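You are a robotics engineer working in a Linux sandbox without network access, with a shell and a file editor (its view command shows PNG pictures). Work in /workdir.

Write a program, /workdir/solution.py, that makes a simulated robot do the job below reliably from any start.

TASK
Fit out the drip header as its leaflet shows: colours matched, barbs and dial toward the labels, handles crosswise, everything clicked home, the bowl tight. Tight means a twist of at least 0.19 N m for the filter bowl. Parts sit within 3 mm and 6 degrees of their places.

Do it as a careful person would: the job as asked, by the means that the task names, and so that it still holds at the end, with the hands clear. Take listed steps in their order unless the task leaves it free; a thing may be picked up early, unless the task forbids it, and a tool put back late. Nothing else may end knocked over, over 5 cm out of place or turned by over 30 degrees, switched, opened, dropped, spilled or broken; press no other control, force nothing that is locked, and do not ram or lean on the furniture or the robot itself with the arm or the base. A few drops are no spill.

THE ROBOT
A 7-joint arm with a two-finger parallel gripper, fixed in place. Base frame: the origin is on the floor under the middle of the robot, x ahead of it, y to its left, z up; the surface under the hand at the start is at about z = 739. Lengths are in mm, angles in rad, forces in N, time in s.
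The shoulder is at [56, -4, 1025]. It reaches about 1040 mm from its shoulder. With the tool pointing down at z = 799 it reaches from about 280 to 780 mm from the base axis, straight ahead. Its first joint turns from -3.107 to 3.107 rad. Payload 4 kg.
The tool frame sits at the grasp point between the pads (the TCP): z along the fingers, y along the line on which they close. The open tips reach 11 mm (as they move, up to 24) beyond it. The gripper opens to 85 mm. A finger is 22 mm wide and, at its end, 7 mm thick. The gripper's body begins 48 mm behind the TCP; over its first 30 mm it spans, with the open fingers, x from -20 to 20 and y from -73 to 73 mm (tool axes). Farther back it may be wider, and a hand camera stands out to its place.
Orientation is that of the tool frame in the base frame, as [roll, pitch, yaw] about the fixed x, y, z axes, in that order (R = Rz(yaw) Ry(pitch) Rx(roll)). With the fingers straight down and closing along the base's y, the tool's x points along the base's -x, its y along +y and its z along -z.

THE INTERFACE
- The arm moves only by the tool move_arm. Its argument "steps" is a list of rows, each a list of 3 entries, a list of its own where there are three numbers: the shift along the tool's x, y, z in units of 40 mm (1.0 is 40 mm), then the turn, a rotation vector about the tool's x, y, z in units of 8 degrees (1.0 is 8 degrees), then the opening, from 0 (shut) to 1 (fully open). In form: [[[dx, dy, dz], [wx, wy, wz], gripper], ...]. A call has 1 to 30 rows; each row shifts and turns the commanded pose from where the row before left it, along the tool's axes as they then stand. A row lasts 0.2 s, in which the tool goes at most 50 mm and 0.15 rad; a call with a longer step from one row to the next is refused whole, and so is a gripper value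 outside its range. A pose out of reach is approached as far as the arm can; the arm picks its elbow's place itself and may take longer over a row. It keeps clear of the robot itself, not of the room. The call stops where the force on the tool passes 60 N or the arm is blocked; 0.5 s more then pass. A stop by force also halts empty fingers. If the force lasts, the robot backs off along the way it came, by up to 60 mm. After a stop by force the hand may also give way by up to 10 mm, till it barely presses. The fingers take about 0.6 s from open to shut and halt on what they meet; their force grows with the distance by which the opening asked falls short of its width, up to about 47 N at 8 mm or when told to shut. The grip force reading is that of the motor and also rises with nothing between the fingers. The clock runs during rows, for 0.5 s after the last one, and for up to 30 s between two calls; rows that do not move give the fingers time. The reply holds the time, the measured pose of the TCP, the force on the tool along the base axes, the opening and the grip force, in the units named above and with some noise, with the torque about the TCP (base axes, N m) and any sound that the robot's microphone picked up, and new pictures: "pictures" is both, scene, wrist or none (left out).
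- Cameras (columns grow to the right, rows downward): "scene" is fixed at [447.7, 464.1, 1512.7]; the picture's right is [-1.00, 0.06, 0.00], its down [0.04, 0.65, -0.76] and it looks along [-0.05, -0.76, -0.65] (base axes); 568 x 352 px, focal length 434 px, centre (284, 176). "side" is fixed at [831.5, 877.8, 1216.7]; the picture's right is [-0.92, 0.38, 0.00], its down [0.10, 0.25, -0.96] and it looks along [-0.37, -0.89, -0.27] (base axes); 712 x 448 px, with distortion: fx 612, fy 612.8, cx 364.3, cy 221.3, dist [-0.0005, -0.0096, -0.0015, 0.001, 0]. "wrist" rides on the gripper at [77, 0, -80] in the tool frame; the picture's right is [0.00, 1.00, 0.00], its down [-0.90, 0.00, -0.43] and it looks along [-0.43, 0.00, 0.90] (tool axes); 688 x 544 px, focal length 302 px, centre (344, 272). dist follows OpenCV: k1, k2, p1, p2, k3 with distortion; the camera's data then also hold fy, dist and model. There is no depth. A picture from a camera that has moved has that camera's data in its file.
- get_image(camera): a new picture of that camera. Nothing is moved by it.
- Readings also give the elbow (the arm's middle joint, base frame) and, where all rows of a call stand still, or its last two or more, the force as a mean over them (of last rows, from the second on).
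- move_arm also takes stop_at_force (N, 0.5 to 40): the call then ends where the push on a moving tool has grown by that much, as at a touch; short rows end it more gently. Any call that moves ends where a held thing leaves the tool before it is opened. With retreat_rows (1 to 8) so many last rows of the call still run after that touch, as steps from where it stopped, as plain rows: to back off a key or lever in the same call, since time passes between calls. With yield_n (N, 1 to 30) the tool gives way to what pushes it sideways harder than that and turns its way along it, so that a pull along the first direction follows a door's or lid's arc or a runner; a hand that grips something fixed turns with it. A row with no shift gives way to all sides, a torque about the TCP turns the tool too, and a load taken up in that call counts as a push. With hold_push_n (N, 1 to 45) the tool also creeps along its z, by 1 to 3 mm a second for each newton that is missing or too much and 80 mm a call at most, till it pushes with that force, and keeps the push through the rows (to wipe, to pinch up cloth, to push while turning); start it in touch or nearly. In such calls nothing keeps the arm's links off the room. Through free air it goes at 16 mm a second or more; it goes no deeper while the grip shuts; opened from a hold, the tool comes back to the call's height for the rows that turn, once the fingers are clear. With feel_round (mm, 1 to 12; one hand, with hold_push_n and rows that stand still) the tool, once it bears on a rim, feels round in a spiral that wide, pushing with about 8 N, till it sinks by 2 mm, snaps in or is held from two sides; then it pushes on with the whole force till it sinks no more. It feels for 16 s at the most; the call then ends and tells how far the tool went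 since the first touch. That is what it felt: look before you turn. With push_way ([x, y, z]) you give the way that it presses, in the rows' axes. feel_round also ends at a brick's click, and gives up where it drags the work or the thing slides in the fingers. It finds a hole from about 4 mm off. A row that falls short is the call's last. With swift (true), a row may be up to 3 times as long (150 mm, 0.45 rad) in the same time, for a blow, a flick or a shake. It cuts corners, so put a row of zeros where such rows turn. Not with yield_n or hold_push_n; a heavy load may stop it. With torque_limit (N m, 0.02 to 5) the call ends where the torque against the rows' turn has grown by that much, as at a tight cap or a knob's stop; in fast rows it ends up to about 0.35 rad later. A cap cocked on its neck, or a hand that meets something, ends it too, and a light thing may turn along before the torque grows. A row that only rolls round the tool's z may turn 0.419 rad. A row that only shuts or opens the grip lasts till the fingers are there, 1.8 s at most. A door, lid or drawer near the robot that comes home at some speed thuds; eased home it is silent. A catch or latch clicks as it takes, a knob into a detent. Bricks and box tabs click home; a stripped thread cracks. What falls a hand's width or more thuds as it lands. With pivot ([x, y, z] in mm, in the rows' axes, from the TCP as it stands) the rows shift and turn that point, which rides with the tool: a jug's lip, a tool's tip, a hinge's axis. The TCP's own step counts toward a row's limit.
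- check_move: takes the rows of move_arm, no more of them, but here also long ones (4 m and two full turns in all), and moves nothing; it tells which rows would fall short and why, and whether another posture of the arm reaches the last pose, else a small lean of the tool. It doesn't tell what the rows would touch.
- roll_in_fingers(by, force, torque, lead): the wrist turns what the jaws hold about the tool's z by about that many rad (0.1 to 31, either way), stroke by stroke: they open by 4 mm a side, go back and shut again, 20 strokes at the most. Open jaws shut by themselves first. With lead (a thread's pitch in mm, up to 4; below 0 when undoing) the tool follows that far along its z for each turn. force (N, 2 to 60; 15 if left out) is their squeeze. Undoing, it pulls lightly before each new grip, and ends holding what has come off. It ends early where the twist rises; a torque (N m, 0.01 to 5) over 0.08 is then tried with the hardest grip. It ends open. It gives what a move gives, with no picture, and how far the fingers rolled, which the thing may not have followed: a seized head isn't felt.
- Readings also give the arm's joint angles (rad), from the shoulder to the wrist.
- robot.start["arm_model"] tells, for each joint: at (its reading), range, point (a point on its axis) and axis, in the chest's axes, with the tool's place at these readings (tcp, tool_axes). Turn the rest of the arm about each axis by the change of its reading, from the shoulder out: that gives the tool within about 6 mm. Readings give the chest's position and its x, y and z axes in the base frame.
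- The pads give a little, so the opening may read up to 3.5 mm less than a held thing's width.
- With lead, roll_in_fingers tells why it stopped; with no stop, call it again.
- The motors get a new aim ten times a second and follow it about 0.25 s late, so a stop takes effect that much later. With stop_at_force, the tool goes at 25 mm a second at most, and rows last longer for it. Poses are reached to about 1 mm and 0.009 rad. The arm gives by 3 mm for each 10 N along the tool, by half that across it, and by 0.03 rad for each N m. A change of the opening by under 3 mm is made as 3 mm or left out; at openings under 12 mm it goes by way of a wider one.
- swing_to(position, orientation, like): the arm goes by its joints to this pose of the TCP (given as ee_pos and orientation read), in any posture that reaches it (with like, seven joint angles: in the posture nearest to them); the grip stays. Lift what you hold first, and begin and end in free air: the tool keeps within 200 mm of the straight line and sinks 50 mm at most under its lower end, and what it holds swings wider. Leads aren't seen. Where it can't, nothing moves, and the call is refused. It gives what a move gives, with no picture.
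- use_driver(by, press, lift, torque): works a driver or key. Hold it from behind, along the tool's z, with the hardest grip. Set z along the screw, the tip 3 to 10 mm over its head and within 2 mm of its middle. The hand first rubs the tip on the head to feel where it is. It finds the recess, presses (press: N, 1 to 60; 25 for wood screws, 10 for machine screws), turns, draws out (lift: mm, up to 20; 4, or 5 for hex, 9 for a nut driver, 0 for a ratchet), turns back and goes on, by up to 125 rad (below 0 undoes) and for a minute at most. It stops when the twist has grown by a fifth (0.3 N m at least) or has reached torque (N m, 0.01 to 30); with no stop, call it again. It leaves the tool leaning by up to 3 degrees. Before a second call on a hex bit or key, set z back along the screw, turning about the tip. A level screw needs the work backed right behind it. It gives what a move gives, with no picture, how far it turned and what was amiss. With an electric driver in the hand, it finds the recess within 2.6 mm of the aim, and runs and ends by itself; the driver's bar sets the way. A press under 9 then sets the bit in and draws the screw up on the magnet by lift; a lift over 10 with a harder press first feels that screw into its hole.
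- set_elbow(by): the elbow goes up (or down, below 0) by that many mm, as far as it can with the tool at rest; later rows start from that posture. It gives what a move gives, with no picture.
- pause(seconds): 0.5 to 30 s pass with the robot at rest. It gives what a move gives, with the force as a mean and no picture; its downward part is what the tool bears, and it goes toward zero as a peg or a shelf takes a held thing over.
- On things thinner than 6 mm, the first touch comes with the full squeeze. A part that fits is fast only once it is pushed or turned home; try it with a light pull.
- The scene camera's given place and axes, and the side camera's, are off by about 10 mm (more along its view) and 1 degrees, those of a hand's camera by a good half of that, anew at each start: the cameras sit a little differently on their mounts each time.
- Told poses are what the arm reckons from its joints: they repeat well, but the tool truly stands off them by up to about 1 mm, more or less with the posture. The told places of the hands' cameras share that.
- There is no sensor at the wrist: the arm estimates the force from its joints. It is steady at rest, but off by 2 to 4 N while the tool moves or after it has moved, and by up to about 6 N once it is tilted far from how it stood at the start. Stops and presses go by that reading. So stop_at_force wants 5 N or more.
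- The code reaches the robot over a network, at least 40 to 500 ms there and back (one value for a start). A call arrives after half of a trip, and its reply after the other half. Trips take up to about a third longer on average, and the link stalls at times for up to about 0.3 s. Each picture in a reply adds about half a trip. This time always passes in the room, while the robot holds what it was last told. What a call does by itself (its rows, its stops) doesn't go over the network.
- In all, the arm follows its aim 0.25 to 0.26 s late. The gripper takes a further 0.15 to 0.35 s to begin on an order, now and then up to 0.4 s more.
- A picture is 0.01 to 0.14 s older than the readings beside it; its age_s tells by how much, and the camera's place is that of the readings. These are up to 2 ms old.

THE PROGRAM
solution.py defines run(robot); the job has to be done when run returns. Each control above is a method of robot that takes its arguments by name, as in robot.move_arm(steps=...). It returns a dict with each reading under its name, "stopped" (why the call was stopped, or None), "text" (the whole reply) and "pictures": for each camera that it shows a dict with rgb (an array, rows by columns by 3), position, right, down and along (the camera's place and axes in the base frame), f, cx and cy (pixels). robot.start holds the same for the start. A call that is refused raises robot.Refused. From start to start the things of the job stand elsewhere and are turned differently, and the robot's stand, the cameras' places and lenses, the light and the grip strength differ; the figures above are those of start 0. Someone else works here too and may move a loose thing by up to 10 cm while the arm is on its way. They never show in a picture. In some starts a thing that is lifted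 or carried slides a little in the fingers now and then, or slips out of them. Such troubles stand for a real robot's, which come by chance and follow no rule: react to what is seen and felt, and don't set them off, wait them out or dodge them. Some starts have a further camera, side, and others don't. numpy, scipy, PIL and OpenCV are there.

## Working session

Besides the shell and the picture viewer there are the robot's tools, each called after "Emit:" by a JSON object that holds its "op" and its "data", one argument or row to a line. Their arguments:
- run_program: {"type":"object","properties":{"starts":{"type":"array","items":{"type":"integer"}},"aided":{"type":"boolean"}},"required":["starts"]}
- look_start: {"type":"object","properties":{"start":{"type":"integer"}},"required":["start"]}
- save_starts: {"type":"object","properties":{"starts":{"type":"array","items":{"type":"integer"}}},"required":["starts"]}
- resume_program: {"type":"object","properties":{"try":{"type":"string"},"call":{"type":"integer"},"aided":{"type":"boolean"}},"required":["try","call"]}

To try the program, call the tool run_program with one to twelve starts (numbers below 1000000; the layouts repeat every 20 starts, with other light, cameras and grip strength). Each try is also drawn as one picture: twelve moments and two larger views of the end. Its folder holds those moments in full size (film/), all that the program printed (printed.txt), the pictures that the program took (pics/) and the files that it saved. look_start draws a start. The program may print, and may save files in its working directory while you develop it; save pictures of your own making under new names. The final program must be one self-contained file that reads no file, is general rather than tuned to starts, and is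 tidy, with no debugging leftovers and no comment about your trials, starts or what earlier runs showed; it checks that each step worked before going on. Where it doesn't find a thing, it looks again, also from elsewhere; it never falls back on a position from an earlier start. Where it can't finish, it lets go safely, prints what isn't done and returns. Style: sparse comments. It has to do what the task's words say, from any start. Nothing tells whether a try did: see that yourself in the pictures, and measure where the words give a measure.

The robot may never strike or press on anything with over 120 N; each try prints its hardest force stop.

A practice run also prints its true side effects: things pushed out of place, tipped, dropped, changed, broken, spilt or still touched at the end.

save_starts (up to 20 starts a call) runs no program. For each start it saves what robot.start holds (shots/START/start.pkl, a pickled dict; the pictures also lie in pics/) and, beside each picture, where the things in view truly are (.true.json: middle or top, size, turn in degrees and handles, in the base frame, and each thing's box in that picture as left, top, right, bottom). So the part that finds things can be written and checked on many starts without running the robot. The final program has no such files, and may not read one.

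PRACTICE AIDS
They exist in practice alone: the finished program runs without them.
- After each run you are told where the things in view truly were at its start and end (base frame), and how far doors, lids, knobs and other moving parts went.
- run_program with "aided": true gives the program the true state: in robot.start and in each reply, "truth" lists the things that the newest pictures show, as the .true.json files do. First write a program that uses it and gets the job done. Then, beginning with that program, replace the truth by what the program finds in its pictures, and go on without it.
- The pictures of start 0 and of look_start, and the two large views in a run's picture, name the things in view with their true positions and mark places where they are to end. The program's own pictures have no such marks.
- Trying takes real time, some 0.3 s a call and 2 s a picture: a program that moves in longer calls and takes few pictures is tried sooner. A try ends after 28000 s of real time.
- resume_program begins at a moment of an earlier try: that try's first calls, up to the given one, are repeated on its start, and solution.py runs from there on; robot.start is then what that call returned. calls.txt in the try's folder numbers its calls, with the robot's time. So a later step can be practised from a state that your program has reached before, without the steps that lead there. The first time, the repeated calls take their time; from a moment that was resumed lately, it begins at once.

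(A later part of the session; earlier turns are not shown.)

```bash
cd /workdir; cat src/40_scene.py src/45_slide.py src/50_grasp.py
```

```text
CROSS = cv2.getStructuringElement(cv2.MORPH_CROSS, (3, 3))
SHEET = box((-212, 212), (0, 2), (0, 302), 'grey').at(turn(-29 * DEG, EX))
LEAFLET = Solid(np.vstack([SHEET.corners, [(x, 200, 0) for x in (-212, 212)]]), 'print')


def find_leaflet(views, header):
    """The pose of the leaflet's lower edge, where the table's colour ends, or None."""
    xs, ys, cell = np.arange(-500, 800, 4.0), np.arange(100, 500, 4.0), 4.0
    ground = apply(header, np.stack(np.broadcast_arrays(xs, ys[:, None], 0.0), -1))
    paper, count = np.zeros(ground.shape[:2]), np.full(ground.shape[:2], 0.3)
    for view in views:
        pixels = view.project(ground)
        seen = view.inside(pixels) & ~view.read(view.hand | view.paint(placed(HEADER, header), 3), pixels)
        paper += seen * np.abs(np.log(view.read(view.image, pixels) + 0.02) @ [-1, 0, 1]).clip(0, 0.2)
        count += seen
    dx, dy = np.meshgrid(np.arange(-62, 63) * cell, np.arange(-36, 37) * cell)
    best = (0.03, None)
    for yaw in np.arange(-30, 31, 1.5) * DEG:
        along, back = np.abs(dx * np.cos(yaw) + dy * np.sin(yaw)), dy * np.cos(yaw) - dx * np.sin(yaw)
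        margin = (along < 212) & (back > 0) & (back < 16)
        around = (along < 236) & (np.abs(back) < 16) & ~margin
        score = cv2.filter2D(paper / count, -1, margin / margin.sum() - around / around.sum(), borderType=cv2.BORDER_REPLICATE)
        row, column = np.unravel_index(score.argmax(), score.shape)
        if score.max() > best[0]:
            best = (score.max(), header @ pose(rot(yaw * EZ), (xs[column], ys[row], 0)))
    if best[1] is None:
        return None
    sights = [(view, view.fingers) for view in views]
    return refine(sights, [SHEET], best[1], spread(15, 15, 0.5, 0.01, 0.01, 0.03), (14, 8, 4))[0]


def best_of(options):
    return max(options, key=lambda option: option[0], default=(0.0, None))


def meeting(rays):
    """The point nearest to some rays, each given by two points, and how far they pass it."""
    starts = np.array([a for a, _ in rays])
    across = np.array([np.eye(3) - np.outer(unit(b - a), unit(b - a)) for a, b in rays])
    point = np.linalg.solve(across.sum(0) + 1e-9 * np.eye(3), np.einsum('kij,kj->i', across, starts))
    return point, np.linalg.norm(np.einsum('kij,kj->ki', across, point - starts), axis=1).mean()


class Window:
    """A small, evenly scaled part of a view, for holding stencils of a thing against it."""

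    def __init__(self, view, thing, centre, reach, known, T=None):
        cell = max(1.2, thing.radius / 28)
        self.view, self.thing, self.size = view, thing, 2 * int(reach / cell) + 1
        self.scale = max((centre - view.origin) @ view.camera[:3, 2], 60) / view.f / cell
        self.corner = view.project(centre) - self.size // 2 / self.scale
        in_front = known if T is None else [s for s in known if s.may_hide(apply(T, thing.corners), view.origin)]
        self.open = ~self.paint(in_front) & (self.cut(~view.hand) > 0.5)
        self.evidence = {}  # 1 where a colour shows and nothing known accounts for it, -1 where it is plainly missing
        self.shows = np.zeros(self.open.shape, np.float32)
        for colour in {solid.colour for solid in thing.body}:
            same, kin = (self.paint([s for s in known if s.colour in group]) for group in ((colour, 'print'), KIN[colour]))
            shows, missing = self.cut(view.mask(colour) & ~view.hand) * ~same, self.cut(~view.mask(colour, loose=True))
            self.evidence[colour] = shows * (~kin | self.open) - missing * self.open
            self.shows = np.maximum(self.shows, shows * ~kin)

    def cut(self, image):
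        warp = np.column_stack([np.eye(2), -self.corner]) * self.scale
        return cv2.warpAffine(image.view(np.uint8) * np.uint8(255), warp, (self.size, self.size)) / np.float32(255)

    def paint(self, solids):
        canvas = np.zeros((self.size, self.size), np.uint8)
        for solid in solids:
            fill(canvas, (self.view.cast(solid) - self.corner) * self.scale, 1)
        return cv2.dilate(canvas, np.ones((3, 3))) > 0

    def stencils(self, T):
        """For each of the thing's colours, the weight of every cell; and of those round its outline."""
        canvas, colours = np.zeros((self.size, self.size), np.uint8), list(self.evidence)
        eye = apply(inv(T), self.view.origin)
        for solid in sorted(self.thing.body, key=lambda solid: -np.linalg.norm(solid.middle - eye)):
            cells = (self.view.project(apply(T, solid.corners)) - self.corner) * self.scale
            fill(canvas, cells, 1 + colours.index(solid.colour))
        areas = {colour: cv2.erode((canvas == k + 1).astype(np.float32), CROSS) for k, colour in enumerate(colours)}
        total = sum(area.sum() ** 0.5 for area in areas.values()) + 1
        inner = {colour: area / (area.sum() ** 0.5 * total + 1) for colour, area in areas.items()}
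        ring = (cv2.dilate(canvas, np.ones((7, 7))) > 0) & (cv2.dilate(canvas, np.ones((3, 3))) == 0)
        return inner, (ring / (ring.sum() + 1) * 1.5).astype(np.float32)

    def score(self, T):
        """How well the thing at this pose fills its stencil, at most 1, and the share of it that is in sight."""
        inner, ring = self.stencils(T)
        total, judged, seen = (sum((weights * image(self.evidence[colour])).sum() for colour, weights in inner.items())
                               for image in (np.positive, np.abs, lambda evidence: self.open | (evidence > 0)))
        spill = (ring * self.shows).sum()
        return total / (0.9 * judged + 0.1 * seen + 1e-6) - spill / (seen + 0.05), seen

    def slide(self, T):
        """The best score as the thing slides over its support from this pose, and the pose that gives it."""
        inner, ring = self.stencils(T)
        x, y, w, h = cv2.boundingRect((ring > 0).astype(np.uint8))
        if not w:
            return -1.0, T

        def match(image, weights):
            return cv2.matchTemplate(image, weights[y:y + h, x:x + w], cv2.TM_CCORR)

        scores = sum(match(self.evidence[colour], weights) for colour, weights in inner.items())
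        _, best, _, place = cv2.minMaxLoc(scores - match(self.shows, ring))
        middle = apply(T, self.thing.middle)
        pixel = self.view.project(middle) + (np.array(place) - [x, y]) / self.scale
        return best, shifted(T, self.view.on_level(pixel, middle[2]) - middle)

    def best_yaws(self, rest, spot):
        """The best (score, pose) in one rest, and for a round thing that lies, the best the other way round."""
        def at(yaw):
            return *self.slide(self.thing.resting(rest, yaw, spot)), yaw

        options = [at(yaw) for yaw in self.thing.yaws(rest)]
        best = best_of(options)
        for option in [best] + ([at(best[2] + np.pi)] if rest[0] % 180 and not self.thing.turns else []):
            for step in (5 * DEG, 2 * DEG) if len(options) > 1 and option[0] > -0.1 else ():
                option = best_of([option, at(option[2] - step), at(option[2] + step)])
            yield option[:2]


class Scene:
    """What is known of the things on the table."""
    ORDER = (LongRack, ShortRack, Pack, Tap, Bowl, Gauge, Spine, Handle, Cartridge)

    def __init__(self, header, colours):
        self.header, self.parts, self.white = header, job_parts(colours), None
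        self.racks = [LongRack('wood'), ShortRack('wood')]
        self.things = sorted(self.racks + self.parts, key=lambda thing: self.ORDER.index(type(thing)))
        self.fixed = placed(HEADER, header)
        self.labels = [box((x - a, x + a), (y - b, y + b), (BOARD_TOP, BOARD_TOP + 0.1), colour).at(header)
                       for (x, y, a, b), colour in zip(LABELS, [*colours, 'white'])]
        self.leaflet = box((-200, 560), (140, 500), (0, 275), 'print').at(header)
        self.bounds = [box((800, 900), (-900, 600), (-100, 900), 'print').at(header),
                       box((-900, 900), (520, 600), (-100, 900), 'print').at(header)]

    def solids(self, *without):
        return self.fixed + [self.leaflet] + [s for thing in self.things if thing not in without for s in thing.solids]

    def near(self, spot, reach, *without):
        """The loose parts within reach of a spot."""
        return [part for part in self.parts if part.pose is not None and part not in without
                and not self.in_seat(part, part.pose) and np.linalg.norm(part.last - spot) < reach]

    def seat(self, part):
        """The pose that a part is to end in; a handle goes half way with its tap's twist."""
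        T = self.header @ pose(t=(part.x, 0, part.seat))
        taps = [tap for tap in self.parts if isinstance(tap, Tap) and tap.x == part.x and tap.fitted]
        return T @ turn(self.twist(taps[0]) / 2) if isinstance(part, Handle) and taps else T

    def in_seat(self, part, T):
        off = T[:3, 3] - apply(self.header, (part.x, 0, part.seat))
        return T[2, 2] > 0.98 and np.hypot(*off[:2]) < 6 and -10 < off[2] < part.rim - part.seat + 2

    def twist(self, part):
        """How far a part is turned from how it is to sit."""
        twist = heading(part.pose[:3, 0]) - heading(self.seat(part)[:3, 0])
        return wrap(twist, 2 * np.pi / part.turns) if part.turns else 0.0

    def true_to_seat(self, part):
        return self.in_seat(part, part.pose) and abs(self.twist(part)) < min(3 + part.stalls, 5) * DEG

    def lift(self, part, goal):
        """How far over this goal a part is brought in."""
        return max(part.over - part.seat + 25, 50) if self.in_seat(part, goal) else 50

    def on_table(self, spots, margin=0):
        flat = apply(inv(self.header), spots)[..., :2]
        return ((flat > np.array([-490, -325]) + margin) & (flat < np.array([785, 480]) - margin)).all(-1)

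    def support(self, spot):
        """The spot on the board, rack or table under this one."""
        for solid in [self.fixed[0]] + [solid for rack in self.racks for solid in rack.solids]:
            if solid.distance(np.array([*spot[:2], TABLE + 8])) < -3:
                return np.array([*spot[:2], solid.corners[:, 2].max()])
        return np.array([*spot[:2], TABLE])

    def landing(self, part, T):
        """Where a part that falls from this pose may be looked for first."""
        seat = self.seat(part)[:3, 3]
        if T[2, 2] > 0.9 and np.hypot(*(T[:2, 3] - seat[:2])) < 8:
            return frame(EZ, T[:3, 1], seat)
        return part.on_spot(part.settled(T), self.support(apply(T, part.middle)))

    def possible(self, thing, T):
        """Whether there is room for the thing at this pose; an upright part may stand in a hole."""
        if apply(T, thing.corners)[:, 2].min() < TABLE - 6:
            return False
        in_hole = abs(T[2, 2]) > 0.9 and isinstance(thing, Part)
        solids = [self.leaflet] + [s for part in self.parts if part is not thing and not part.fitted for s in part.solids]
        return clearance(T, thing.balls, solids if in_hole else self.solids(thing), 0) > -7

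    def sights(self, thing, T, views):
        """The nearest views that have this pose in them, each with all else that it shows."""
        middle, others = apply(T, thing.middle), self.solids(thing) + self.labels
        near = sorted((view for view in views if view.inside(view.project(middle), 8)
                       and not view.read(view.hand, view.project(middle))),
                      key=lambda view: np.linalg.norm(middle - view.origin))
        return [(view, others + view.fingers) for view in near[:4]]

    @staticmethod
    def judge(thing, T, sights):
        """How well the views bear out this pose, up to 1, and how many whole views of it they amount to."""
        middle, scores, shares, weights = apply(T, thing.middle), [], [], []
        for view, others in sights:
            region, seen = Window(view, thing, middle, 1.4 * thing.radius + 8, others, T).score(T)
            ray = view.origin - middle
            edges = agreement(view, placed(thing.body, T), others)[0]
            scores.append(0.6 * region + 0.4 * edges + 0.1 * right_way_round(view, thing, T, others))
            shares.append(seen)
            weights.append(max(ray[2], 20) / np.linalg.norm(ray) ** 3)
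        weights = np.array(shares) * weights / max(weights, default=1)
        return weights @ scores / (weights.sum() + 0.05), sum(shares)

    def patches(self, thing, view):
        """Patches of the thing's colour that nothing known accounts for: (pixels, their spots just over the table)."""
        known = [s for s in self.solids(thing) + self.labels if alike(s.colour, thing.colour) or s.colour == 'print']
        fresh = view.mask(thing.colour) & ~view.hand & ~view.paint(known, 2)
        for pixels in view.blobs(cv2.morphologyEx(fresh.astype(np.uint8), cv2.MORPH_OPEN, np.ones((3, 3))), 20):
            flat = view.on_level(pixels, TABLE + 15)
            pixel = np.linalg.norm(flat.mean(0) - view.origin) / view.f
            if self.on_table(flat.mean(0)) and pixel < 2.2 and len(pixels) * pixel ** 2 > 0.4 * thing.least * thing.radius ** 1.8:
                yield pixels, flat

    def guesses(self, thing, view):
        """Rough poses of the thing in a view, with their scores."""
        known = self.solids(thing) + self.labels
        for pixels, flat in self.patches(thing, view):
            centre = flat.mean(0)
            extent = min(np.linalg.norm(flat - centre, axis=1).max(), 70)
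            window = Window(view, thing, centre, 1.3 * thing.radius + 0.7 * extent + 12, known)
            for rest in thing.rests:
                height = apply(thing.resting(rest, 0, TABLE * EZ), thing.middle)[2]
                yield from window.best_yaws(rest, self.support(view.on_level(pixels.mean(0), height)))

    def tumbled(self, thing, views):
        """Rough poses that are turned any way, with their scores, where the thing's patches in two views meet."""
        known, spots = self.solids(thing) + self.labels, []
        rays = [[(view.origin, view.on_level(pixels.mean(0), TABLE)) for pixels, _ in self.patches(thing, view)] for view in views]
        meetings = [meeting(pair) for a, b in itertools.combinations(rays, 2) for pair in itertools.product(a, b)]
        for spot, miss in sorted(meetings, key=lambda option: option[1] + np.linalg.norm(option[0] - thing.last) / 15):
            if miss < thing.radius / 4 and 0 < spot[2] - TABLE < 170 and all(np.linalg.norm(spot - other) > thing.radius for other in spots):
                spots.append(spot)
        for spot in spots[:2]:
            windows = [Window(view, thing, spot, 1.6 * thing.radius + 10, known)
                       for view, _ in self.sights(thing, pose(t=spot - thing.middle), views)]
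            for T in thing.attitudes() if len(windows) > 1 else ():
                slid = [window.slide(shifted(T, spot - apply(T, thing.middle))) for window in windows]
                middle, miss = meeting([(window.view.origin, apply(S, thing.middle)) for window, (_, S) in zip(windows, slid)])
                yield np.mean([score for score, _ in slid]) - miss / 30, shifted(T, middle - apply(T, thing.middle))

    def polish(self, thing, T, views, slack=4.0):
        """The best (score, pose) of the thing near this pose."""
        sights, upright = self.sights(thing, T, views), abs(T[2, 2]) > 0.999
        if isinstance(thing, Part) and self.in_seat(thing, T):
            doubt = spread(0.8, 0.8, 3, 0.004, 0.004, 0.12)
        else:
            doubt = spread(slack, slack, 0.2, 0.003, 0.003, 0.15) if upright else spread(slack, slack, slack / 3, *[slack / 30] * 3)
        T = refine(sights, thing.body, T, doubt)[0]
        score, seen = self.judge(thing, T, sights)
        return score - 0.3 * (not self.possible(thing, T)) if seen > 0.25 else 0.0, T

    def shortlist(self, thing, guesses, tried=()):
        """The best few of these (score, pose) that differ from each other and from those tried."""
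        guesses, chosen = sorted(guesses, key=lambda guess: -guess[0]), []
        for score, T in guesses:
            if (score > max(0.1, guesses[0][0] - 0.35) and len(chosen) < 8
                    and all(thing.apart(T, other) > 6 for other in [*tried, *chosen])
                    and all(np.linalg.norm(apply(T, thing.middle) - spot) > 30 for spot in thing.mirages)):
                chosen.append(T)
        return chosen

    def search(self, thing, views, known=()):
        """The best (score, pose) of a thing in these views; poses known before have the thing's lead."""
        rack = self.racks[1].pose
        if isinstance(thing, Spine) and rack is not None:
            in_rack = best_of(self.polish(thing, pose(t=apply(rack, (x, 0, 6))), views, 0.7) for x in (-40, 40))
            if in_rack[0] > thing.least:
                return in_rack
        guesses = self.shortlist(thing, [guess for view in views for guess in self.guesses(thing, view)], known)
        old = best_of(self.polish(thing, T, views, 2.5 if thing.lead == STUDIED else 4.0) for T in known)
        new = best_of(self.polish(thing, T, views) for T in guesses)
        return old if known and (not guesses or old[0] + thing.lead > new[0]) else new

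    def study(self, part, views, rough):
        """The best (score, pose) of a part in views from several sides, however it lies; the rough one is to be beaten."""
        seated = self.in_seat(part, rough[1])
        found = [rough, self.measure(part, views) if seated else self.polish(part, rough[1], views, 8.0)]
        if best_of(found)[0] < 0.85:
            guesses = self.shortlist(part, self.tumbled(part, views))
            options = [self.polish(part, self.polish(part, T @ turn(0.05, EX), views, 8.0)[1], views) for T in guesses]
            found += [(score - 0.04, T) for score, T in options]
        return self.either_way(part, best_of(found), views) if part.shadings else best_of(found)

    def either_way(self, part, found, views):
        """This (score, pose) of a part or the one the other way round, whichever its shading bears out."""
        def odds(way):
            sights = self.sights(part, way[1], views)
            return way[0] + part.trust * sum(right_way_round(view, part, way[1], others) for view, others in sights)

        return max(found, self.polish(part, part.flipped(found[1]), views), key=odds)

    def review(self, part, view):
        """Finds a part and its neighbours anew in a near view."""
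        for other in self.near(part.last, 100, part):
            score, T = self.polish(other, other.pose, [view], 2.0)
            other.put(T if score > other.least + 0.1 else other.pose)
        seated = self.in_seat(part, part.pose)
        score, T = self.measure(part, [view]) if seated else self.search(part, [view], [part.pose])
        if score < part.least - 0.1:
            part.lead = GLIMPSED
        else:
            part.put(T, GLIMPSED if part.apart(T, part.pose) > 15 else None)

    def measure(self, part, views):
        """The best (score, pose) of a part in its seat, down which it may not have gone all the way."""
        score, T = best_of(self.polish(part, part.pose @ turn(spin * DEG), views) for spin in ((0, 6, -6) if part.turns else (0,)))
        return best_of([(score + 0.04, T)] + [self.polish(part, shifted(T, up * EZ), views) for up in (6, -6)])

    def verify(self, part, views):
        """As measure does, but allowing that the barb or the dial points somewhere else altogether."""
        score, T = self.measure(part, views)
        if isinstance(part, Tap):
            sights = self.sights(part, T, views)
            other = max((T @ turn(k * np.pi / 12) for k in range(1, 24)), key=lambda other: self.judge(part, other, sights)[0])
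            return best_of([(score, T), self.polish(part, other, views)])
        return self.either_way(part, (score, T), views) if isinstance(part, Gauge) else (score, T)

    def update(self, view, *without):
        """Follows loose things near the camera that have been moved, and takes up those that were lost."""
        for thing in self.things:
            if thing in without or (thing.pose is not None and thing not in self.near(view.origin, 380)):
                continue
            score, seen = (0, 1) if thing.pose is None else self.judge(thing, thing.pose, self.sights(thing, thing.pose, [view]))
            if score > thing.least - 0.25 or seen < 0.6:
                continue
            better, T = self.search(thing, [view])
            if better > thing.least + 0.1 and (thing.pose is None or np.linalg.norm(apply(T, thing.middle) - thing.last) < 160):
                thing.put(T, GLIMPSED)
            elif score < -0.1:
                thing.lead = GLIMPSED


def edge_field(view):
    """For each pixel the direction of its edge, as a complex number of twice its angle that is near 1 on a clear edge."""
    logs = np.log(cv2.GaussianBlur(view.raw.astype(np.float32), (0, 0), 1.0) + 12)
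    slopes = (cv2.Sobel(logs, cv2.CV_32F, 1, 0) + 1j * cv2.Sobel(logs, cv2.CV_32F, 0, 1)) / 8
    field = np.mean(slopes ** 2, -1)
    power = np.abs(field)
    return field / (np.maximum(power, cv2.dilate(power, np.ones((5, 5)))) + 0.012 ** 2)


class Imprint:
    """The edges that a part shows in the shut fingers, by which to tell later how it has slid."""

    def __init__(self, view, part, hold, width):
        self.hold, self.pads = hold, (fingertip(width) - 8) * EZ
        solids, field = placed(part.body, view.tool @ hold), edge_field(view)
        pixels = np.argwhere(view.paint(solids, 2) & ~view.hand & (np.abs(field) > 0.55))[:, ::-1]
        pixels = pixels[::len(pixels) // 300 + 1]
        ends = view.origin + np.column_stack([(pixels - view.centre) / view.f, np.ones(len(pixels))]) @ view.camera[:3, :3].T
        depths = np.min([Solid(s.corners, s.colour, s.planes - [0, 0, 0, 1.2]).crossing(view.origin, ends) for s in solids], 0)
        hit = np.isfinite(depths)
        self.points = apply(inv(view.tool), view.origin + (ends - view.origin)[hit] * (depths[hit, None] + 1.5))
        self.edges = view.read(field, pixels[hit])

    def slide(self, aside, along, pivot):
        return pose(t=self.pads + [aside, 0, along]) @ turn(pivot, EY) @ pose(t=-self.pads)

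    def scores(self, view, field, asides, alongs, pivots):
        shifts = np.array([(x, 0, z) for x in asides for z in alongs], np.float32)
        rows = []
        for pivot in pivots:
            pixels = view.project(apply(self.slide(0, 0, pivot), self.points) + shifts[:, None], view.eye).astype(np.float32)
            found = cv2.remap(np.dstack([field.real, field.imag]), pixels, None, cv2.INTER_LINEAR)
            rows.append((found[..., 0] @ self.edges.real + found[..., 1] @ self.edges.imag) / np.sum(np.abs(self.edges) ** 2))
        return np.reshape(rows, (len(pivots), len(asides), len(alongs))).transpose(1, 2, 0)

    def find(self, view, judge):
        """The part's pose in the tool's frame in a later view, or None; the judge scores a pose by the part's colours."""
        field = edge_field(view)
        still = self.scores(view, field, [0], [0], [0]).item() if len(self.points) > 20 else 1.0
        if still > 0.6:
            return self.hold
        ranges = np.arange(-20, 20.1), np.arange(-14, 28.1), np.arange(-0.55, 0.56, 0.05)
        scores, slides = self.scores(view, field, *ranges), np.stack(np.meshgrid(*ranges, indexing='ij'), -1)
        odds = scores - np.minimum(np.abs(slides) @ [0.018, 0.012, 0.5], 0.17)
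        peaks = np.argwhere(odds == maximum_filter(odds, 5))
        options = [(still + 0.08, still, self.hold)]
        options += [(odds[k], scores[k], self.slide(*slides[k]) @ self.hold)
                    for k in sorted(map(tuple, peaks), key=lambda k: -odds[k])[:12]]
        _, score, hold = max(options, key=lambda option: option[0] + 0.5 * judge(option[2]))
        return hold if score > 0.22 or judge(hold) > 0.15 else None


# The tool's pose in the frame of the part as it is held and as it lies, the width between the pads, and how far it is
# from being a firm hold.
Grasp = collections.namedtuple('Grasp', 'tool approach width cost')
PLAYS = (18, 12, 8, 5)


def backed(T, by):
    return T @ pose(t=(0, 0, -by))


def holds_on(line, closing, way_in, middle):
    """The tool's poses for holding a grip line from one direction, with their costs."""
    points, R, tip = np.linspace(line.start, line.end, 65), frame(way_in, closing)[:3, :3], fingertip(line.width)
    length = np.linalg.norm(points[-1] - points[0])
    slant = abs((points[-1] - points[0]) @ way_in) / length
    anchors = points[np.linspace(0, 64, min(int(length / 2) + 1, 11) if slant > 0.3 else 3).astype(int)]
    depths = np.array((0,) if slant > 0.99 else (-3, 2, 6, 11))
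    spots = (anchors[:, None] - way_in * (tip - depths)[:, None]).reshape(-1, 3)
    local = (points - spots[:, None]) @ R
    touch = (np.abs(local[..., 0]) < 11.2) & (local[..., 2] < tip + 0.1) & (local[..., 2] > tip - 37)
    count = np.maximum(touch.sum(1), 1)
    aside, lever = (local[..., 0] * touch).sum(1) / count, np.linalg.norm(touch @ points / count[:, None] - middle, axis=1)
    contact = count * length / 65
    costs = line.cost + 12 / contact + (aside / 8) ** 2 + (lever / 60) ** 2
    return [(pose(R, spots[k]), costs[k]) for k in np.flatnonzero(contact > 4.5)]


def grasps(part):
    """The ways to take hold of a part as it lies."""
    up, lines, found = part.pose[2, :3], list(part.grips), []
    upright, across = abs(up[2]) > 0.95, unit(np.cross(EZ, up))
    if upright:
        round_about = [level(2 * np.pi * k / part.flats) for k in range(part.flats // 2)]
    else:
        round_about = [level(heading(across) + k * 15 * DEG) for k in range(-3, 4)]
    if part.end_face and not upright:
        lines.append(GripLine(part.middle - part.end_face * across, part.middle + part.end_face * across, part.height, [EZ], 2))
    for line in lines:
        along = unit(np.subtract(line.end, line.start))
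        for closing in [sign * way for way in line.ways or round_about for sign in (-1, 1) if abs(way @ up) < 0.75]:
            rise = np.arcsin(closing @ up)  # level pads square up a flat side that leans a little
            skew = turn(rise if line.ways and abs(rise) < 0.25 else 0, unit(np.cross(up, closing)))
            skew = pose(t=part.middle) @ skew @ pose(t=-part.middle)
            for lean in np.arange(-180, 180, 15 if upright else 7.5) * DEG:
                way_in = np.cross(closing, along) * np.sin(lean) - along * np.cos(lean)
                if way_in @ up < -0.4:
                    found += [Grasp(T, skew @ T, line.width, cost + 4 * rise ** 2)
                              for T, cost in holds_on(line, closing, way_in, part.middle)]
    return found


def lowest(poses, balls):
    return (poses[..., 2, :3] @ balls[:, :3].T + poses[..., 2, 3:] - balls[:, 3]).min(-1)


def over_table(poses, width):
    return np.minimum(lowest(poses, hand_balls(width)), lowest(poses, hand_balls(width + 12))) - TABLE


def hand_room(T, width, solids, least=1.0):
    """The cost of the hand's nearness to things as it shuts or opens here, and the opening that suits."""
    best = (np.inf, None)
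    shut = min(clearance(T, hand_balls(width), solids, 10), 3 * over_table(T, width))
    for play in PLAYS if shut > least else ():
        balls = hand_balls(width + play)
        room = min(shut, clearance(T, balls, solids, 10), clearance(backed(T, 15), balls, solids, 10))
        if room > least:
            best = min(best, (4 / room - 0.4 + 4 / play - 0.2, min(width + play, 85)), key=lambda option: option[0])
        if room >= shut:
            break
    return best


def slips_on(grasp, part):
    """Whether the open fingers get to this grasp without touching the part."""
    return all(clearance(backed(grasp.approach, by), hand_balls(grasp.width + play), part.body, 3) > least
               for by, play, least in ((0, 8, 2), (0, 1, -0.7), (12, 8, 2), (25, 8, 2)))
```

```bash
cd /workdir; cat src/55_pilot.py src/60_survey.py src/65_plan.py
```

```text
class Pilot:
    """Takes the hand from place to place past what the scene holds, and takes its pictures."""

    def __init__(self, robot):
        self.robot, self.arm = robot, Arm(robot)
        self.model = self.arm.model
        self.column = rod(60, TABLE - 50, self.model.shoulder[2] + 60, 'print', 12).at(pose(t=self.model.shoulder * [1, 1, 0]))
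        self.eye, self.scene, self.watching = MOUNT, None, False
        self.held, self.hold = None, None  # the part in the fingers, and its pose in the tool's frame

    def picture(self, *without):
        """A new view, from which the scene takes what has changed; these things are left to the caller."""
        if self.held:
            self.held.put(self.arm.tool @ self.hold)
        view = View(self.robot.get_image(camera='wrist')['pictures']['wrist'], self.arm.gap, self.eye, self.scene)
        if self.watching:
            self.scene.update(view, self.held, *without)
        return view

    def obstacles(self, *without):
        return [self.column] + (self.scene.solids(*without) + self.scene.bounds if self.scene else [])

    def load(self):
        """Balls round the hand and what it holds."""
        balls = hand_balls(round(self.arm.gap))
        if self.held:
            balls = np.vstack([balls, np.column_stack([apply(self.hold, self.held.balls[:, :3]), self.held.balls[:, 3]])])
        return balls

    def legs(self, a, b):
        """Postures from one to another, close enough for the robot to swing straight from each to the next."""
        path = np.array([self.model.forward(q)[:3, 3] for q in np.linspace(a, b, 7)])
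        stray = np.linalg.norm(path - np.linspace(path[0], path[-1], 7), axis=1).max()
        if stray < 150 and path[:, 2].min() > path[[0, -1], 2].min() - 35:
            return [b]
        return self.legs(a, (a + b) / 2) + self.legs((a + b) / 2, b)

    def route(self, joints):
        """How far to rise first, and the postures to swing through to end over this one, clear of everything."""
        balls, solids, goal = self.load(), self.obstacles(self.held), self.model.forward(joints)

        def clear(q):
            T = self.model.forward(q)
            return (apply(T, balls[:, :3])[:, 2] - balls[:, 3]).min() > TABLE + 55 and clearance(T, balls, solids) > room

        def passable(a, b):
            key, count = (room, *a, *b), int(np.abs((b - a) * [9, 9, 8, 7, 4, 5, 2]).sum() * 3) + 3
            if key not in tried:
                tried[key] = all(clear(a + (b - a) * (k * 0.618 % 1)) for k in range(1, count))
            return tried[key]

        detours, tried = [(0, [])], {}
        for tuck, swerve in itertools.product((0.3, 0.55, 0.8), (0, 0.35, -0.35, 0.7, -0.7)):
            via = (self.arm.joints + joints) / 2 + [swerve, -tuck, 0, 0.3 * tuck, 0, 0.7 * tuck, 0]
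            detours.append((500 * (tuck + abs(swerve)), [via.clip(*(self.model.range + [0.1, -0.1]).T)]))
        for room in (14, 4):
            starts, ends = ({lift: q for lift in (0, 30, 60, 100, 150, 210, 290)
                             if (q := self.model.track(low, shifted(T, lift * EZ))) is not None and clear(q)}
                            for low, T in ((self.arm.joints, self.arm.tool), (joints, goal)))
            for up, down, (_, via) in sorted(itertools.product(starts, ends, detours), key=lambda way: way[0] + way[1] + way[2][0]):
                way = [starts[up], *via, ends[down]]
                if all(map(clear, via)) and all(passable(a, b) for a, b in zip(way, way[1:])):
                    return up, [q for a, b in zip(way, way[1:]) for q in self.legs(a, b)]
        raise Trouble('there is no free way there')

    def glide(self, joints, splits=3):
        """Goes to a posture by the joints: in rows where they end in that posture or no swing is to be had."""
        start = q = self.arm.joints
        path = np.array([self.model.forward(q)[:3, 3] for q in np.linspace(start, joints, 7)])
        change, stride = np.abs(joints - start), 22 if self.held else 36
        count = int(max(6 * np.linalg.norm(np.diff(path, axis=0), axis=1).max() / stride, np.linalg.norm(change) / 0.13)) + 1
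        poses = [self.model.forward(q) for q in np.linspace(start, joints, count + 1)[1:]]
        if not all((q := self.model.track(q, T)) is not None for T in poses) or np.abs(q - joints).max() > 0.2:
            with contextlib.suppress(Trouble):
                return self.arm.swing(joints)
            if splits and change.max() > 0.5:
                return self.glide((start + joints) / 2, splits - 1) and self.glide(joints, splits - 1)
        return self.arm.follow(poses)

    def travel(self, joints):
        goal, (up, way) = self.model.forward(joints), self.route(joints)
        if not ((not up or self.arm.rise(up, 35)) and all(self.glide(q) for q in way)
                and (np.linalg.norm(goal[:3, 3] - self.arm.tool[:3, 3]) < 5 or self.arm.line(goal, 30))):
            raise Trouble(f'the arm stopped on its way: {self.arm.stopped}')

    def go_look(self, spot, target, roll=None):
        """Aims the camera at the target from as near this spot as is easy, with the last joint near the roll if given."""
        inward = unit((self.model.shoulder + 520 * unit((spot - self.model.shoulder) * [1, 1, 0]) - spot) * [1, 1, 0])
        poses, costs = [], []
        for pull, lift, yaw in itertools.product(range(0, 320, 40), (0, 60, 140), np.arange(12) * np.pi / 6):
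            origin = spot + pull * inward + lift * EZ
            poses.append(frame(target - origin, level(yaw), origin) @ turn(-13 * DEG, EX) @ inv(self.eye))
            costs.append(pull / 60 + lift / 50)
        q, strain = self.model.postures(np.array(poses))
        cost = strain + np.array(costs)[:, None] + 0.15 * np.abs(q - self.arm.joints).max(-1)
        if roll is not None:
            cost += (q[..., 6] - roll) ** 2
        solids, balls = self.obstacles(self.held), self.load()
        for k in np.argsort(cost.min(1))[:np.isfinite(cost.min(1)).sum()]:
            joints = self.model.track(q[k, cost[k].argmin()], poses[k])
            if joints is not None and clearance(poses[k], balls, solids) > 20:
                return self.travel(joints)
        raise Trouble('there is no place to look from')

    def look(self, spot, target, roll=None, *without):
        """A list with the view from there; it is empty if the arm does not get there."""
        try:
            self.go_look(spot, target, roll)
        except Trouble:
            return []
        return [self.picture(*without)]


CLOSE_LOOKS = [((40, -90, 260), (120, -30, 15), 1.4), ((160, -140, 260), (160, -40, 15), 0.0),
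               ((290, -90, 260), (210, -30, 15), -1.4)]
WIDE_LOOKS = [((x, y, 390), (x, y, 0), 0.0) for x, y in ((530, -160), (530, 150), (170, 130), (-190, 150), (-190, -160), (170, -190))]


def first_sight(pilot):
    """A rough pose of the header and its labels' colours, from the start's pictures or else by looking round."""
    pictures = pilot.robot.start['pictures']
    for name in sorted(pictures, key=lambda name: name != 'wrist'):
        if spotted := spot_header(View(pictures[name], pilot.arm.gap, MOUNT)):
            return spotted
    foot = pilot.model.shoulder * [1, 1, 0]
    for far, bearing in itertools.product((500, 620), (0, 0.45, -0.45, 0.9)):
        for view in pilot.look(foot + 400 * level(bearing) + (TABLE + 420) * EZ, foot + far * level(bearing) + TABLE * EZ, 0.0):
            if spotted := spot_header(view):
                return spotted
    raise Trouble('the header is not to be seen')


def survey(pilot):
    """Finds the header, the camera's true place, the leaflet and the things on the table."""
    header, colours = first_sight(pilot)
    pilot.scene, views = Scene(header, colours), []
    for attempt in range(3):
        for spot, target, roll in CLOSE_LOOKS + WIDE_LOOKS:
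            views += pilot.look(apply(header, spot + np.array([20, -30, 25]) * attempt), apply(header, target), roll)
        fitted = calibrate(views, colours)
        if fitted and fitted[2] > 0.65:
            break
    else:
        raise Trouble('the camera could not be lined up with the header')
    header, pilot.eye, _ = fitted
    pilot.scene = scene = Scene(header, colours)
    scene.white = np.median([view.white for view in views], 0)
    for view in views:
        view.set_eye(pilot.eye)
        view.balance(scene)
    if (leaflet := find_leaflet(views, header)) is not None:
        scene.leaflet = LEAFLET.at(leaflet)
    for thing in scene.things:
        score, T = scene.search(thing, views)
        thing.put(T if score > thing.least else None, EXPECTED)
    pilot.watching = True


def vantage(scene, thing, shoulder, tried):
    """A place for the camera from which much of the thing shows, on another side of it than those tried."""
    points = apply(thing.pose, thing.balls[:, :3])
    solids = [solid for solid in scene.solids(thing) if solid.distance(thing.last) < 150]

    def cost(spot):
        hidden = np.min([solid.crossing(spot, points) for solid in solids], 0, initial=np.inf) < 0.95
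        known = sum(np.exp(-(angle_between(spot - thing.last, other - thing.last) / 0.7) ** 2) for other in tried)
        return 2 * np.mean(hidden) + 3 * known + max(abs(np.hypot(*(spot - shoulder)[:2]) - 470) - 130, 0) / 100

    return min((thing.last + 140 * level(k * np.pi / 6) + 180 * EZ for k in range(12)), key=cost)


def study(pilot, thing):
    """Looks at a thing from several sides to learn how it lies; it is lost if the views don't bear it out."""
    scene, first, views, tried = pilot.scene, thing.pose, [], []
    for _ in range(5):
        tried.append(vantage(scene, thing, pilot.model.shoulder, tried))
        views += pilot.look(tried[-1], thing.last, None, thing)
        score, T = scene.search(thing, views, [first] if thing.pose is first else [first, thing.pose])
        thing.put(T if score > 0.15 else first)
        if sum(np.linalg.norm(view.origin - thing.last) < 340 for view, _ in scene.sights(thing, thing.pose, views)) > 2:
            break
    if isinstance(thing, Part):
        score, T = scene.study(thing, views, (score, T))
    missed = sum(np.linalg.norm(miss[:3, 3] - thing.last) < thing.radius + 25 for miss in thing.misses)
    real = score > min(thing.least + 0.12 * missed, 0.62)
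    if not real:
        thing.mirages.append(thing.last)
    thing.put(T if real else None, STUDIED)


def find(pilot, thing):
    """Makes sure of where a thing is: where it seemed to be, or else anywhere on the table."""
    header, looks = pilot.scene.header, []
    start = pilot.arm.tool[:3, 3] if thing.last is None else thing.last
    for lean, roll, least in (((0, 0, 0), 0.0, 0.25), ((60, 90, -80), 1.2, 0.1), ((-60, -70, -80), -1.2, -0.1)):
        wide = [(apply(header, np.add(spot, lean)), apply(header, target), roll, least) for spot, target, _ in WIDE_LOOKS]
        looks += sorted(wide, key=lambda look: np.linalg.norm(look[1] - start))
    while thing.pose is None or thing.lead == GLIMPSED:
        if thing.pose is not None:
            study(pilot, thing)
            continue
        if not looks:
            thing.mirages, thing.misses = [], []
            raise Stuck(f'the {thing} is nowhere to be seen')
        *look, least = looks.pop(0)
        score, T = pilot.scene.search(thing, pilot.look(*look, thing))
        thing.put(T if score > least else None, GLIMPSED)


HOVER = 75.0
STROKE = 36.0
Place = collections.namedtuple('Place', 'cost goal opening')
# A final plan ends in the part's seat; the others only bring it into a better position.
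Plan = collections.namedtuple('Plan', 'cost part grasp place final')


def tilt_of(poses):
    return np.arccos(np.clip(-poses[..., 2, 2], -1, 1))


def ways_out(T, lift):
    """A pose of the tool, the one straight above it, and the one behind it."""
    return T, pose(t=lift * EZ) @ T, backed(T, HOVER)


def strain_at(model, poses, lift):
    return np.max([model.postures(T)[1] for T in ways_out(poses, lift)], 0).min(1)


def glancing(picks):
    """The cost of the camera's looking flatly at what the fingers reach for."""
    return 4 * (1 + picks[..., 2, :3] @ unit(HOVER * EZ - MOUNT[:3, 3])) ** 2


class Goals:
    """Poses of one tilt for a part, each with a cost; the hand should lean less than the slant there."""

    def __init__(self, pilot, part, options, slant=60 * DEG, final=False):
        self.pilot, self.part, self.slant, self.final = pilot, part, slant, final
        self.poses, self.costs = np.array([T for T, _ in options]), np.array([cost for _, cost in options])
        self.solids, self.rooms = pilot.obstacles(part), {}
        self.lift = pilot.scene.lift(part, self.poses[0])

    def lean_cost(self, grasp):
        T = self.poses[0] @ grasp.tool
        fits = tilt_of(T) < self.slant + 30 * DEG and over_table(T, grasp.width) > 1.2
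        return (tilt_of(T) / self.slant) ** 2 if fits else np.inf

    def open_to(self, T, width, lift):
        """Whether the arm can get to this pose and away from it."""
        ways = ways_out(T, lift)
        return (all(clearance(way, hand_balls(width + 12), self.solids) > 6 for way in ways[1:])
                and self.pilot.model.easiest(*ways) is not None)

    def place(self, grasp, budget=np.inf):
        """The cheapest place within the budget that this grasp can put the part in, or None."""
        tools, best = self.poses @ grasp.tool, None
        costs = self.lean_cost(grasp) + self.costs + strain_at(self.pilot.model, tools, self.lift)
        for k in np.argsort(costs)[:24]:
            if costs[k] + 0.1 >= budget:
                break
            key = (grasp.width, *tools[k, :3, :3].round(2).flat, *tools[k, :3, 3].round())
            tight, opening = self.rooms[key] = self.rooms.get(key) or hand_room(tools[k], grasp.width, self.solids)
            if costs[k] + tight < budget and self.open_to(tools[k], grasp.width, self.lift):
                budget = costs[k] + tight
                best = Place(budget, self.poses[k], opening)
        return best

    def plan(self, budget=30.0):
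        """The cheapest plan within the budget that takes the part from where it is to one of the goals, or None."""
        part, model, best = self.part, self.pilot.model, None
        options = [(grasp, lean) for grasp in grasps(part) if (lean := self.lean_cost(grasp)) + grasp.cost < budget]
        if not options:
            return None
        picks = part.pose @ np.array([grasp.approach for grasp, _ in options])
        costs = [grasp.cost for grasp, _ in options] + 0.5 * (tilt_of(picks) / (50 * DEG)) ** 4 + glancing(picks)
        costs += strain_at(model, picks, HOVER)
        for miss in part.misses:
            costs += 5 * (np.abs((picks - miss)[:, :3] / [0.3, 0.3, 0.3, 25]).max((1, 2)) < 1)
        bounds = costs + [lean for _, lean in options] + self.costs.min()
        for k in np.argsort(bounds):
            grasp = options[k][0]
            if bounds[k] + 0.15 >= budget or len(self.rooms) > 2500:
                break
            tight = hand_room(picks[k], grasp.width, self.solids)[0]
            if bounds[k] + tight + 0.15 < budget and slips_on(grasp, part):
                place = self.place(grasp, budget - costs[k] - tight)
                if place and self.open_to(picks[k], grasp.width, HOVER):
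                    budget = costs[k] + tight + place.cost
                    best = Plan(budget, part, grasp, place, self.final)
        return best


def free_spots(pilot, part, near):
    """A few spots on the table with room round them and in easy reach, with their costs."""
    scene = pilot.scene
    spots = apply(scene.header, [(x, y, 0) for x in range(-440, 760, 30) for y in range(-270, 420, 30)])
    spots = spots[scene.on_table(spots, 70)] * [1, 1, 0] + TABLE * EZ
    low, high = (np.min([solid.distance(spots + height * EZ) for solid in pilot.obstacles(part)], 0) for height in (10, 190))
    costs = (np.linalg.norm(spots - near, axis=1) + np.linalg.norm(spots - scene.seat(part)[:3, 3], axis=1)) / 500
    costs += np.maximum(75 - low, 0) / 20 + np.maximum(130 - high, 0) / 30 + np.where(low > part.radius + 8, 0, 100)
    costs += strain_at(pilot.model, np.array([frame(-EZ, np.cross(EZ, spot), spot + 40 * EZ) for spot in spots]), HOVER)
    chosen = []
    for k in np.argsort(costs):
        if all(np.linalg.norm(spots[k] - spot) > 80 for spot, _ in chosen):
            chosen.append((spots[k], costs[k] - costs.min()))
        if len(chosen) == 5:
            break
    return chosen


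def table_goals(pilot, part, T, spots):
    """Goals on the table in which the part is tilted as at this pose, and from which it is easy to turn upright."""
    options = [(part.on_spot(turn(k * np.pi / 6) @ T, spot), cost) for spot, cost in spots for k in range(12)]
    if T[2, 2] < 0.7:
        solids, balls, k = pilot.obstacles(part), hand_balls(60), 2 if T[2, 2] > -0.7 else 1
        picks = np.array([frame(-P[:3, k] - EZ, np.cross(EZ, P[:3, k]), apply(P, part.middle)) for P, _ in options])
        later = strain_at(pilot.model, picks, HOVER) + [4 / max(clearance(pick, balls, solids), 0.4) for pick in picks]
        options = [(P, cost + min(extra, 10)) for (P, cost), extra in zip(options, later)]
    return Goals(pilot, part, options)


def plan_for(pilot, part):
    """The best next move for a part: into its seat, upright, or to where there is more room."""
    seat, spots = pilot.scene.seat(part), free_spots(pilot, part, part.last)
    count, up, weary, ways = part.turns or 24, part.pose[2, 2], 8 * min(part.moves, 3), []
    if up > 0.95 or not isinstance(part, Tap):
        ways.append((0.0, Goals(pilot, part, [(seat @ turn(2 * np.pi * k / count), 0) for k in range(count)], part.slant, True)))
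    if up < 0.95 and part.stands:
        ways.append((2.5, table_goals(pilot, part, np.eye(4), spots)))
    elif up < 0.95:
        ways.append((2.5, Goals(pilot, part, [(seat @ turn(k * np.pi / 12), abs(k) / 30) for k in range(-12, 12)], 32 * DEG)))
    if up < 0.95:
        ways += [(3.0 if up < -0.3 else 6.0 + weary, table_goals(pilot, part, part.resting(rest, 0, EZ), spots)) for rest in part.lays]
    ways.append(((3.0 if up > 0.95 else 6.0) + weary, table_goals(pilot, part, part.settled(part.pose), spots)))
    best, budget = None, 45.0
    for extra, goals in ways:
        if extra < budget and (plan := goals.plan(budget - extra)):
            best, budget = plan._replace(cost=plan.cost + extra), plan.cost + extra
    return best


def plan_room_for(pilot, part, budget):
    """A move of a loose neighbour after which the part has a plan within the budget, or None."""
    for other in sorted(pilot.scene.near(part.last, 130, part), key=lambda other: np.linalg.norm(other.last - part.last)):
        with other.taken_away():
            freed = plan_for(pilot, part)
        if freed and freed.cost < budget:
            spots = free_spots(pilot, other, other.last)
            spots = [(spot, cost) for spot, cost in spots if np.linalg.norm(spot - part.last) > 130] or spots
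            if plan := table_goals(pilot, other, other.settled(other.pose), spots).plan():
                return plan
    return None


def plan_sweep(pilot, part):
    """Where the shut fingertips start, and the way they go, to push a cramped part into the open; or None."""
    solids, balls, floor = pilot.obstacles(part), hand_balls(0), apply(part.pose, part.corners)[:, 2].min()
    walls = [solid for solid in solids if solid.corners[:, 2].max() > floor + 4]

    def room(by):
        return clearance(shifted(part.pose, by), part.balls, walls, 40)

    def free(T, among):
        return clearance(T, balls, among, 5) > 1.5

    ways = [(room(STROKE * way) - room(0), way) for way in map(level, np.arange(24) * np.pi / 12)
            if min(room(far * way) for far in (5, 12, 22, STROKE)) > min(room(0), 0) - 1
            and pilot.scene.on_table(part.last + 2 * STROKE * way, 30)]
    leans = [-EZ] + [np.sin(tilt) * level(k * np.pi / 4) - np.cos(tilt) * EZ for tilt in (0.3, 0.6, 0.9) for k in range(8)]
    tools = np.array([backed(frame(lean, level(k * np.pi / 6), part.last), fingertip(0)) for lean in leans for k in range(12)])
    tools[:, 2, 3] += floor + 2.5 - lowest(tools, balls)
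    costs = strain_at(pilot.model, tools, HOVER) + (tilt_of(tools) / 0.6) ** 2
    options = [(cost + abs(aside) * 3 - gain / 5, T, way, aside) for cost, T in zip(costs, tools) if cost < 8
               for gain, way in ways for aside in (0, 0.35, -0.35) if gain > 3]
    for _, T, way, aside in sorted(options, key=lambda option: option[0]):
        T = shifted(T, aside * part.radius * np.cross(EZ, way))
        if not free(T, solids) or free(T, part.solids):
            continue
        while not free(shifted(T, way), part.solids):
            T = shifted(T, -2 * way)
        if (all(free(shifted(T, far * way), solids) for far in (0, 20, STROKE))
                and all(free(backed(T, by), solids + part.solids) for by in (8, 20, 40, HOVER))
                and pilot.model.easiest(*ways_out(T, HOVER), shifted(T, STROKE * way)) is not None):
            return T, STROKE * way
    return None
```

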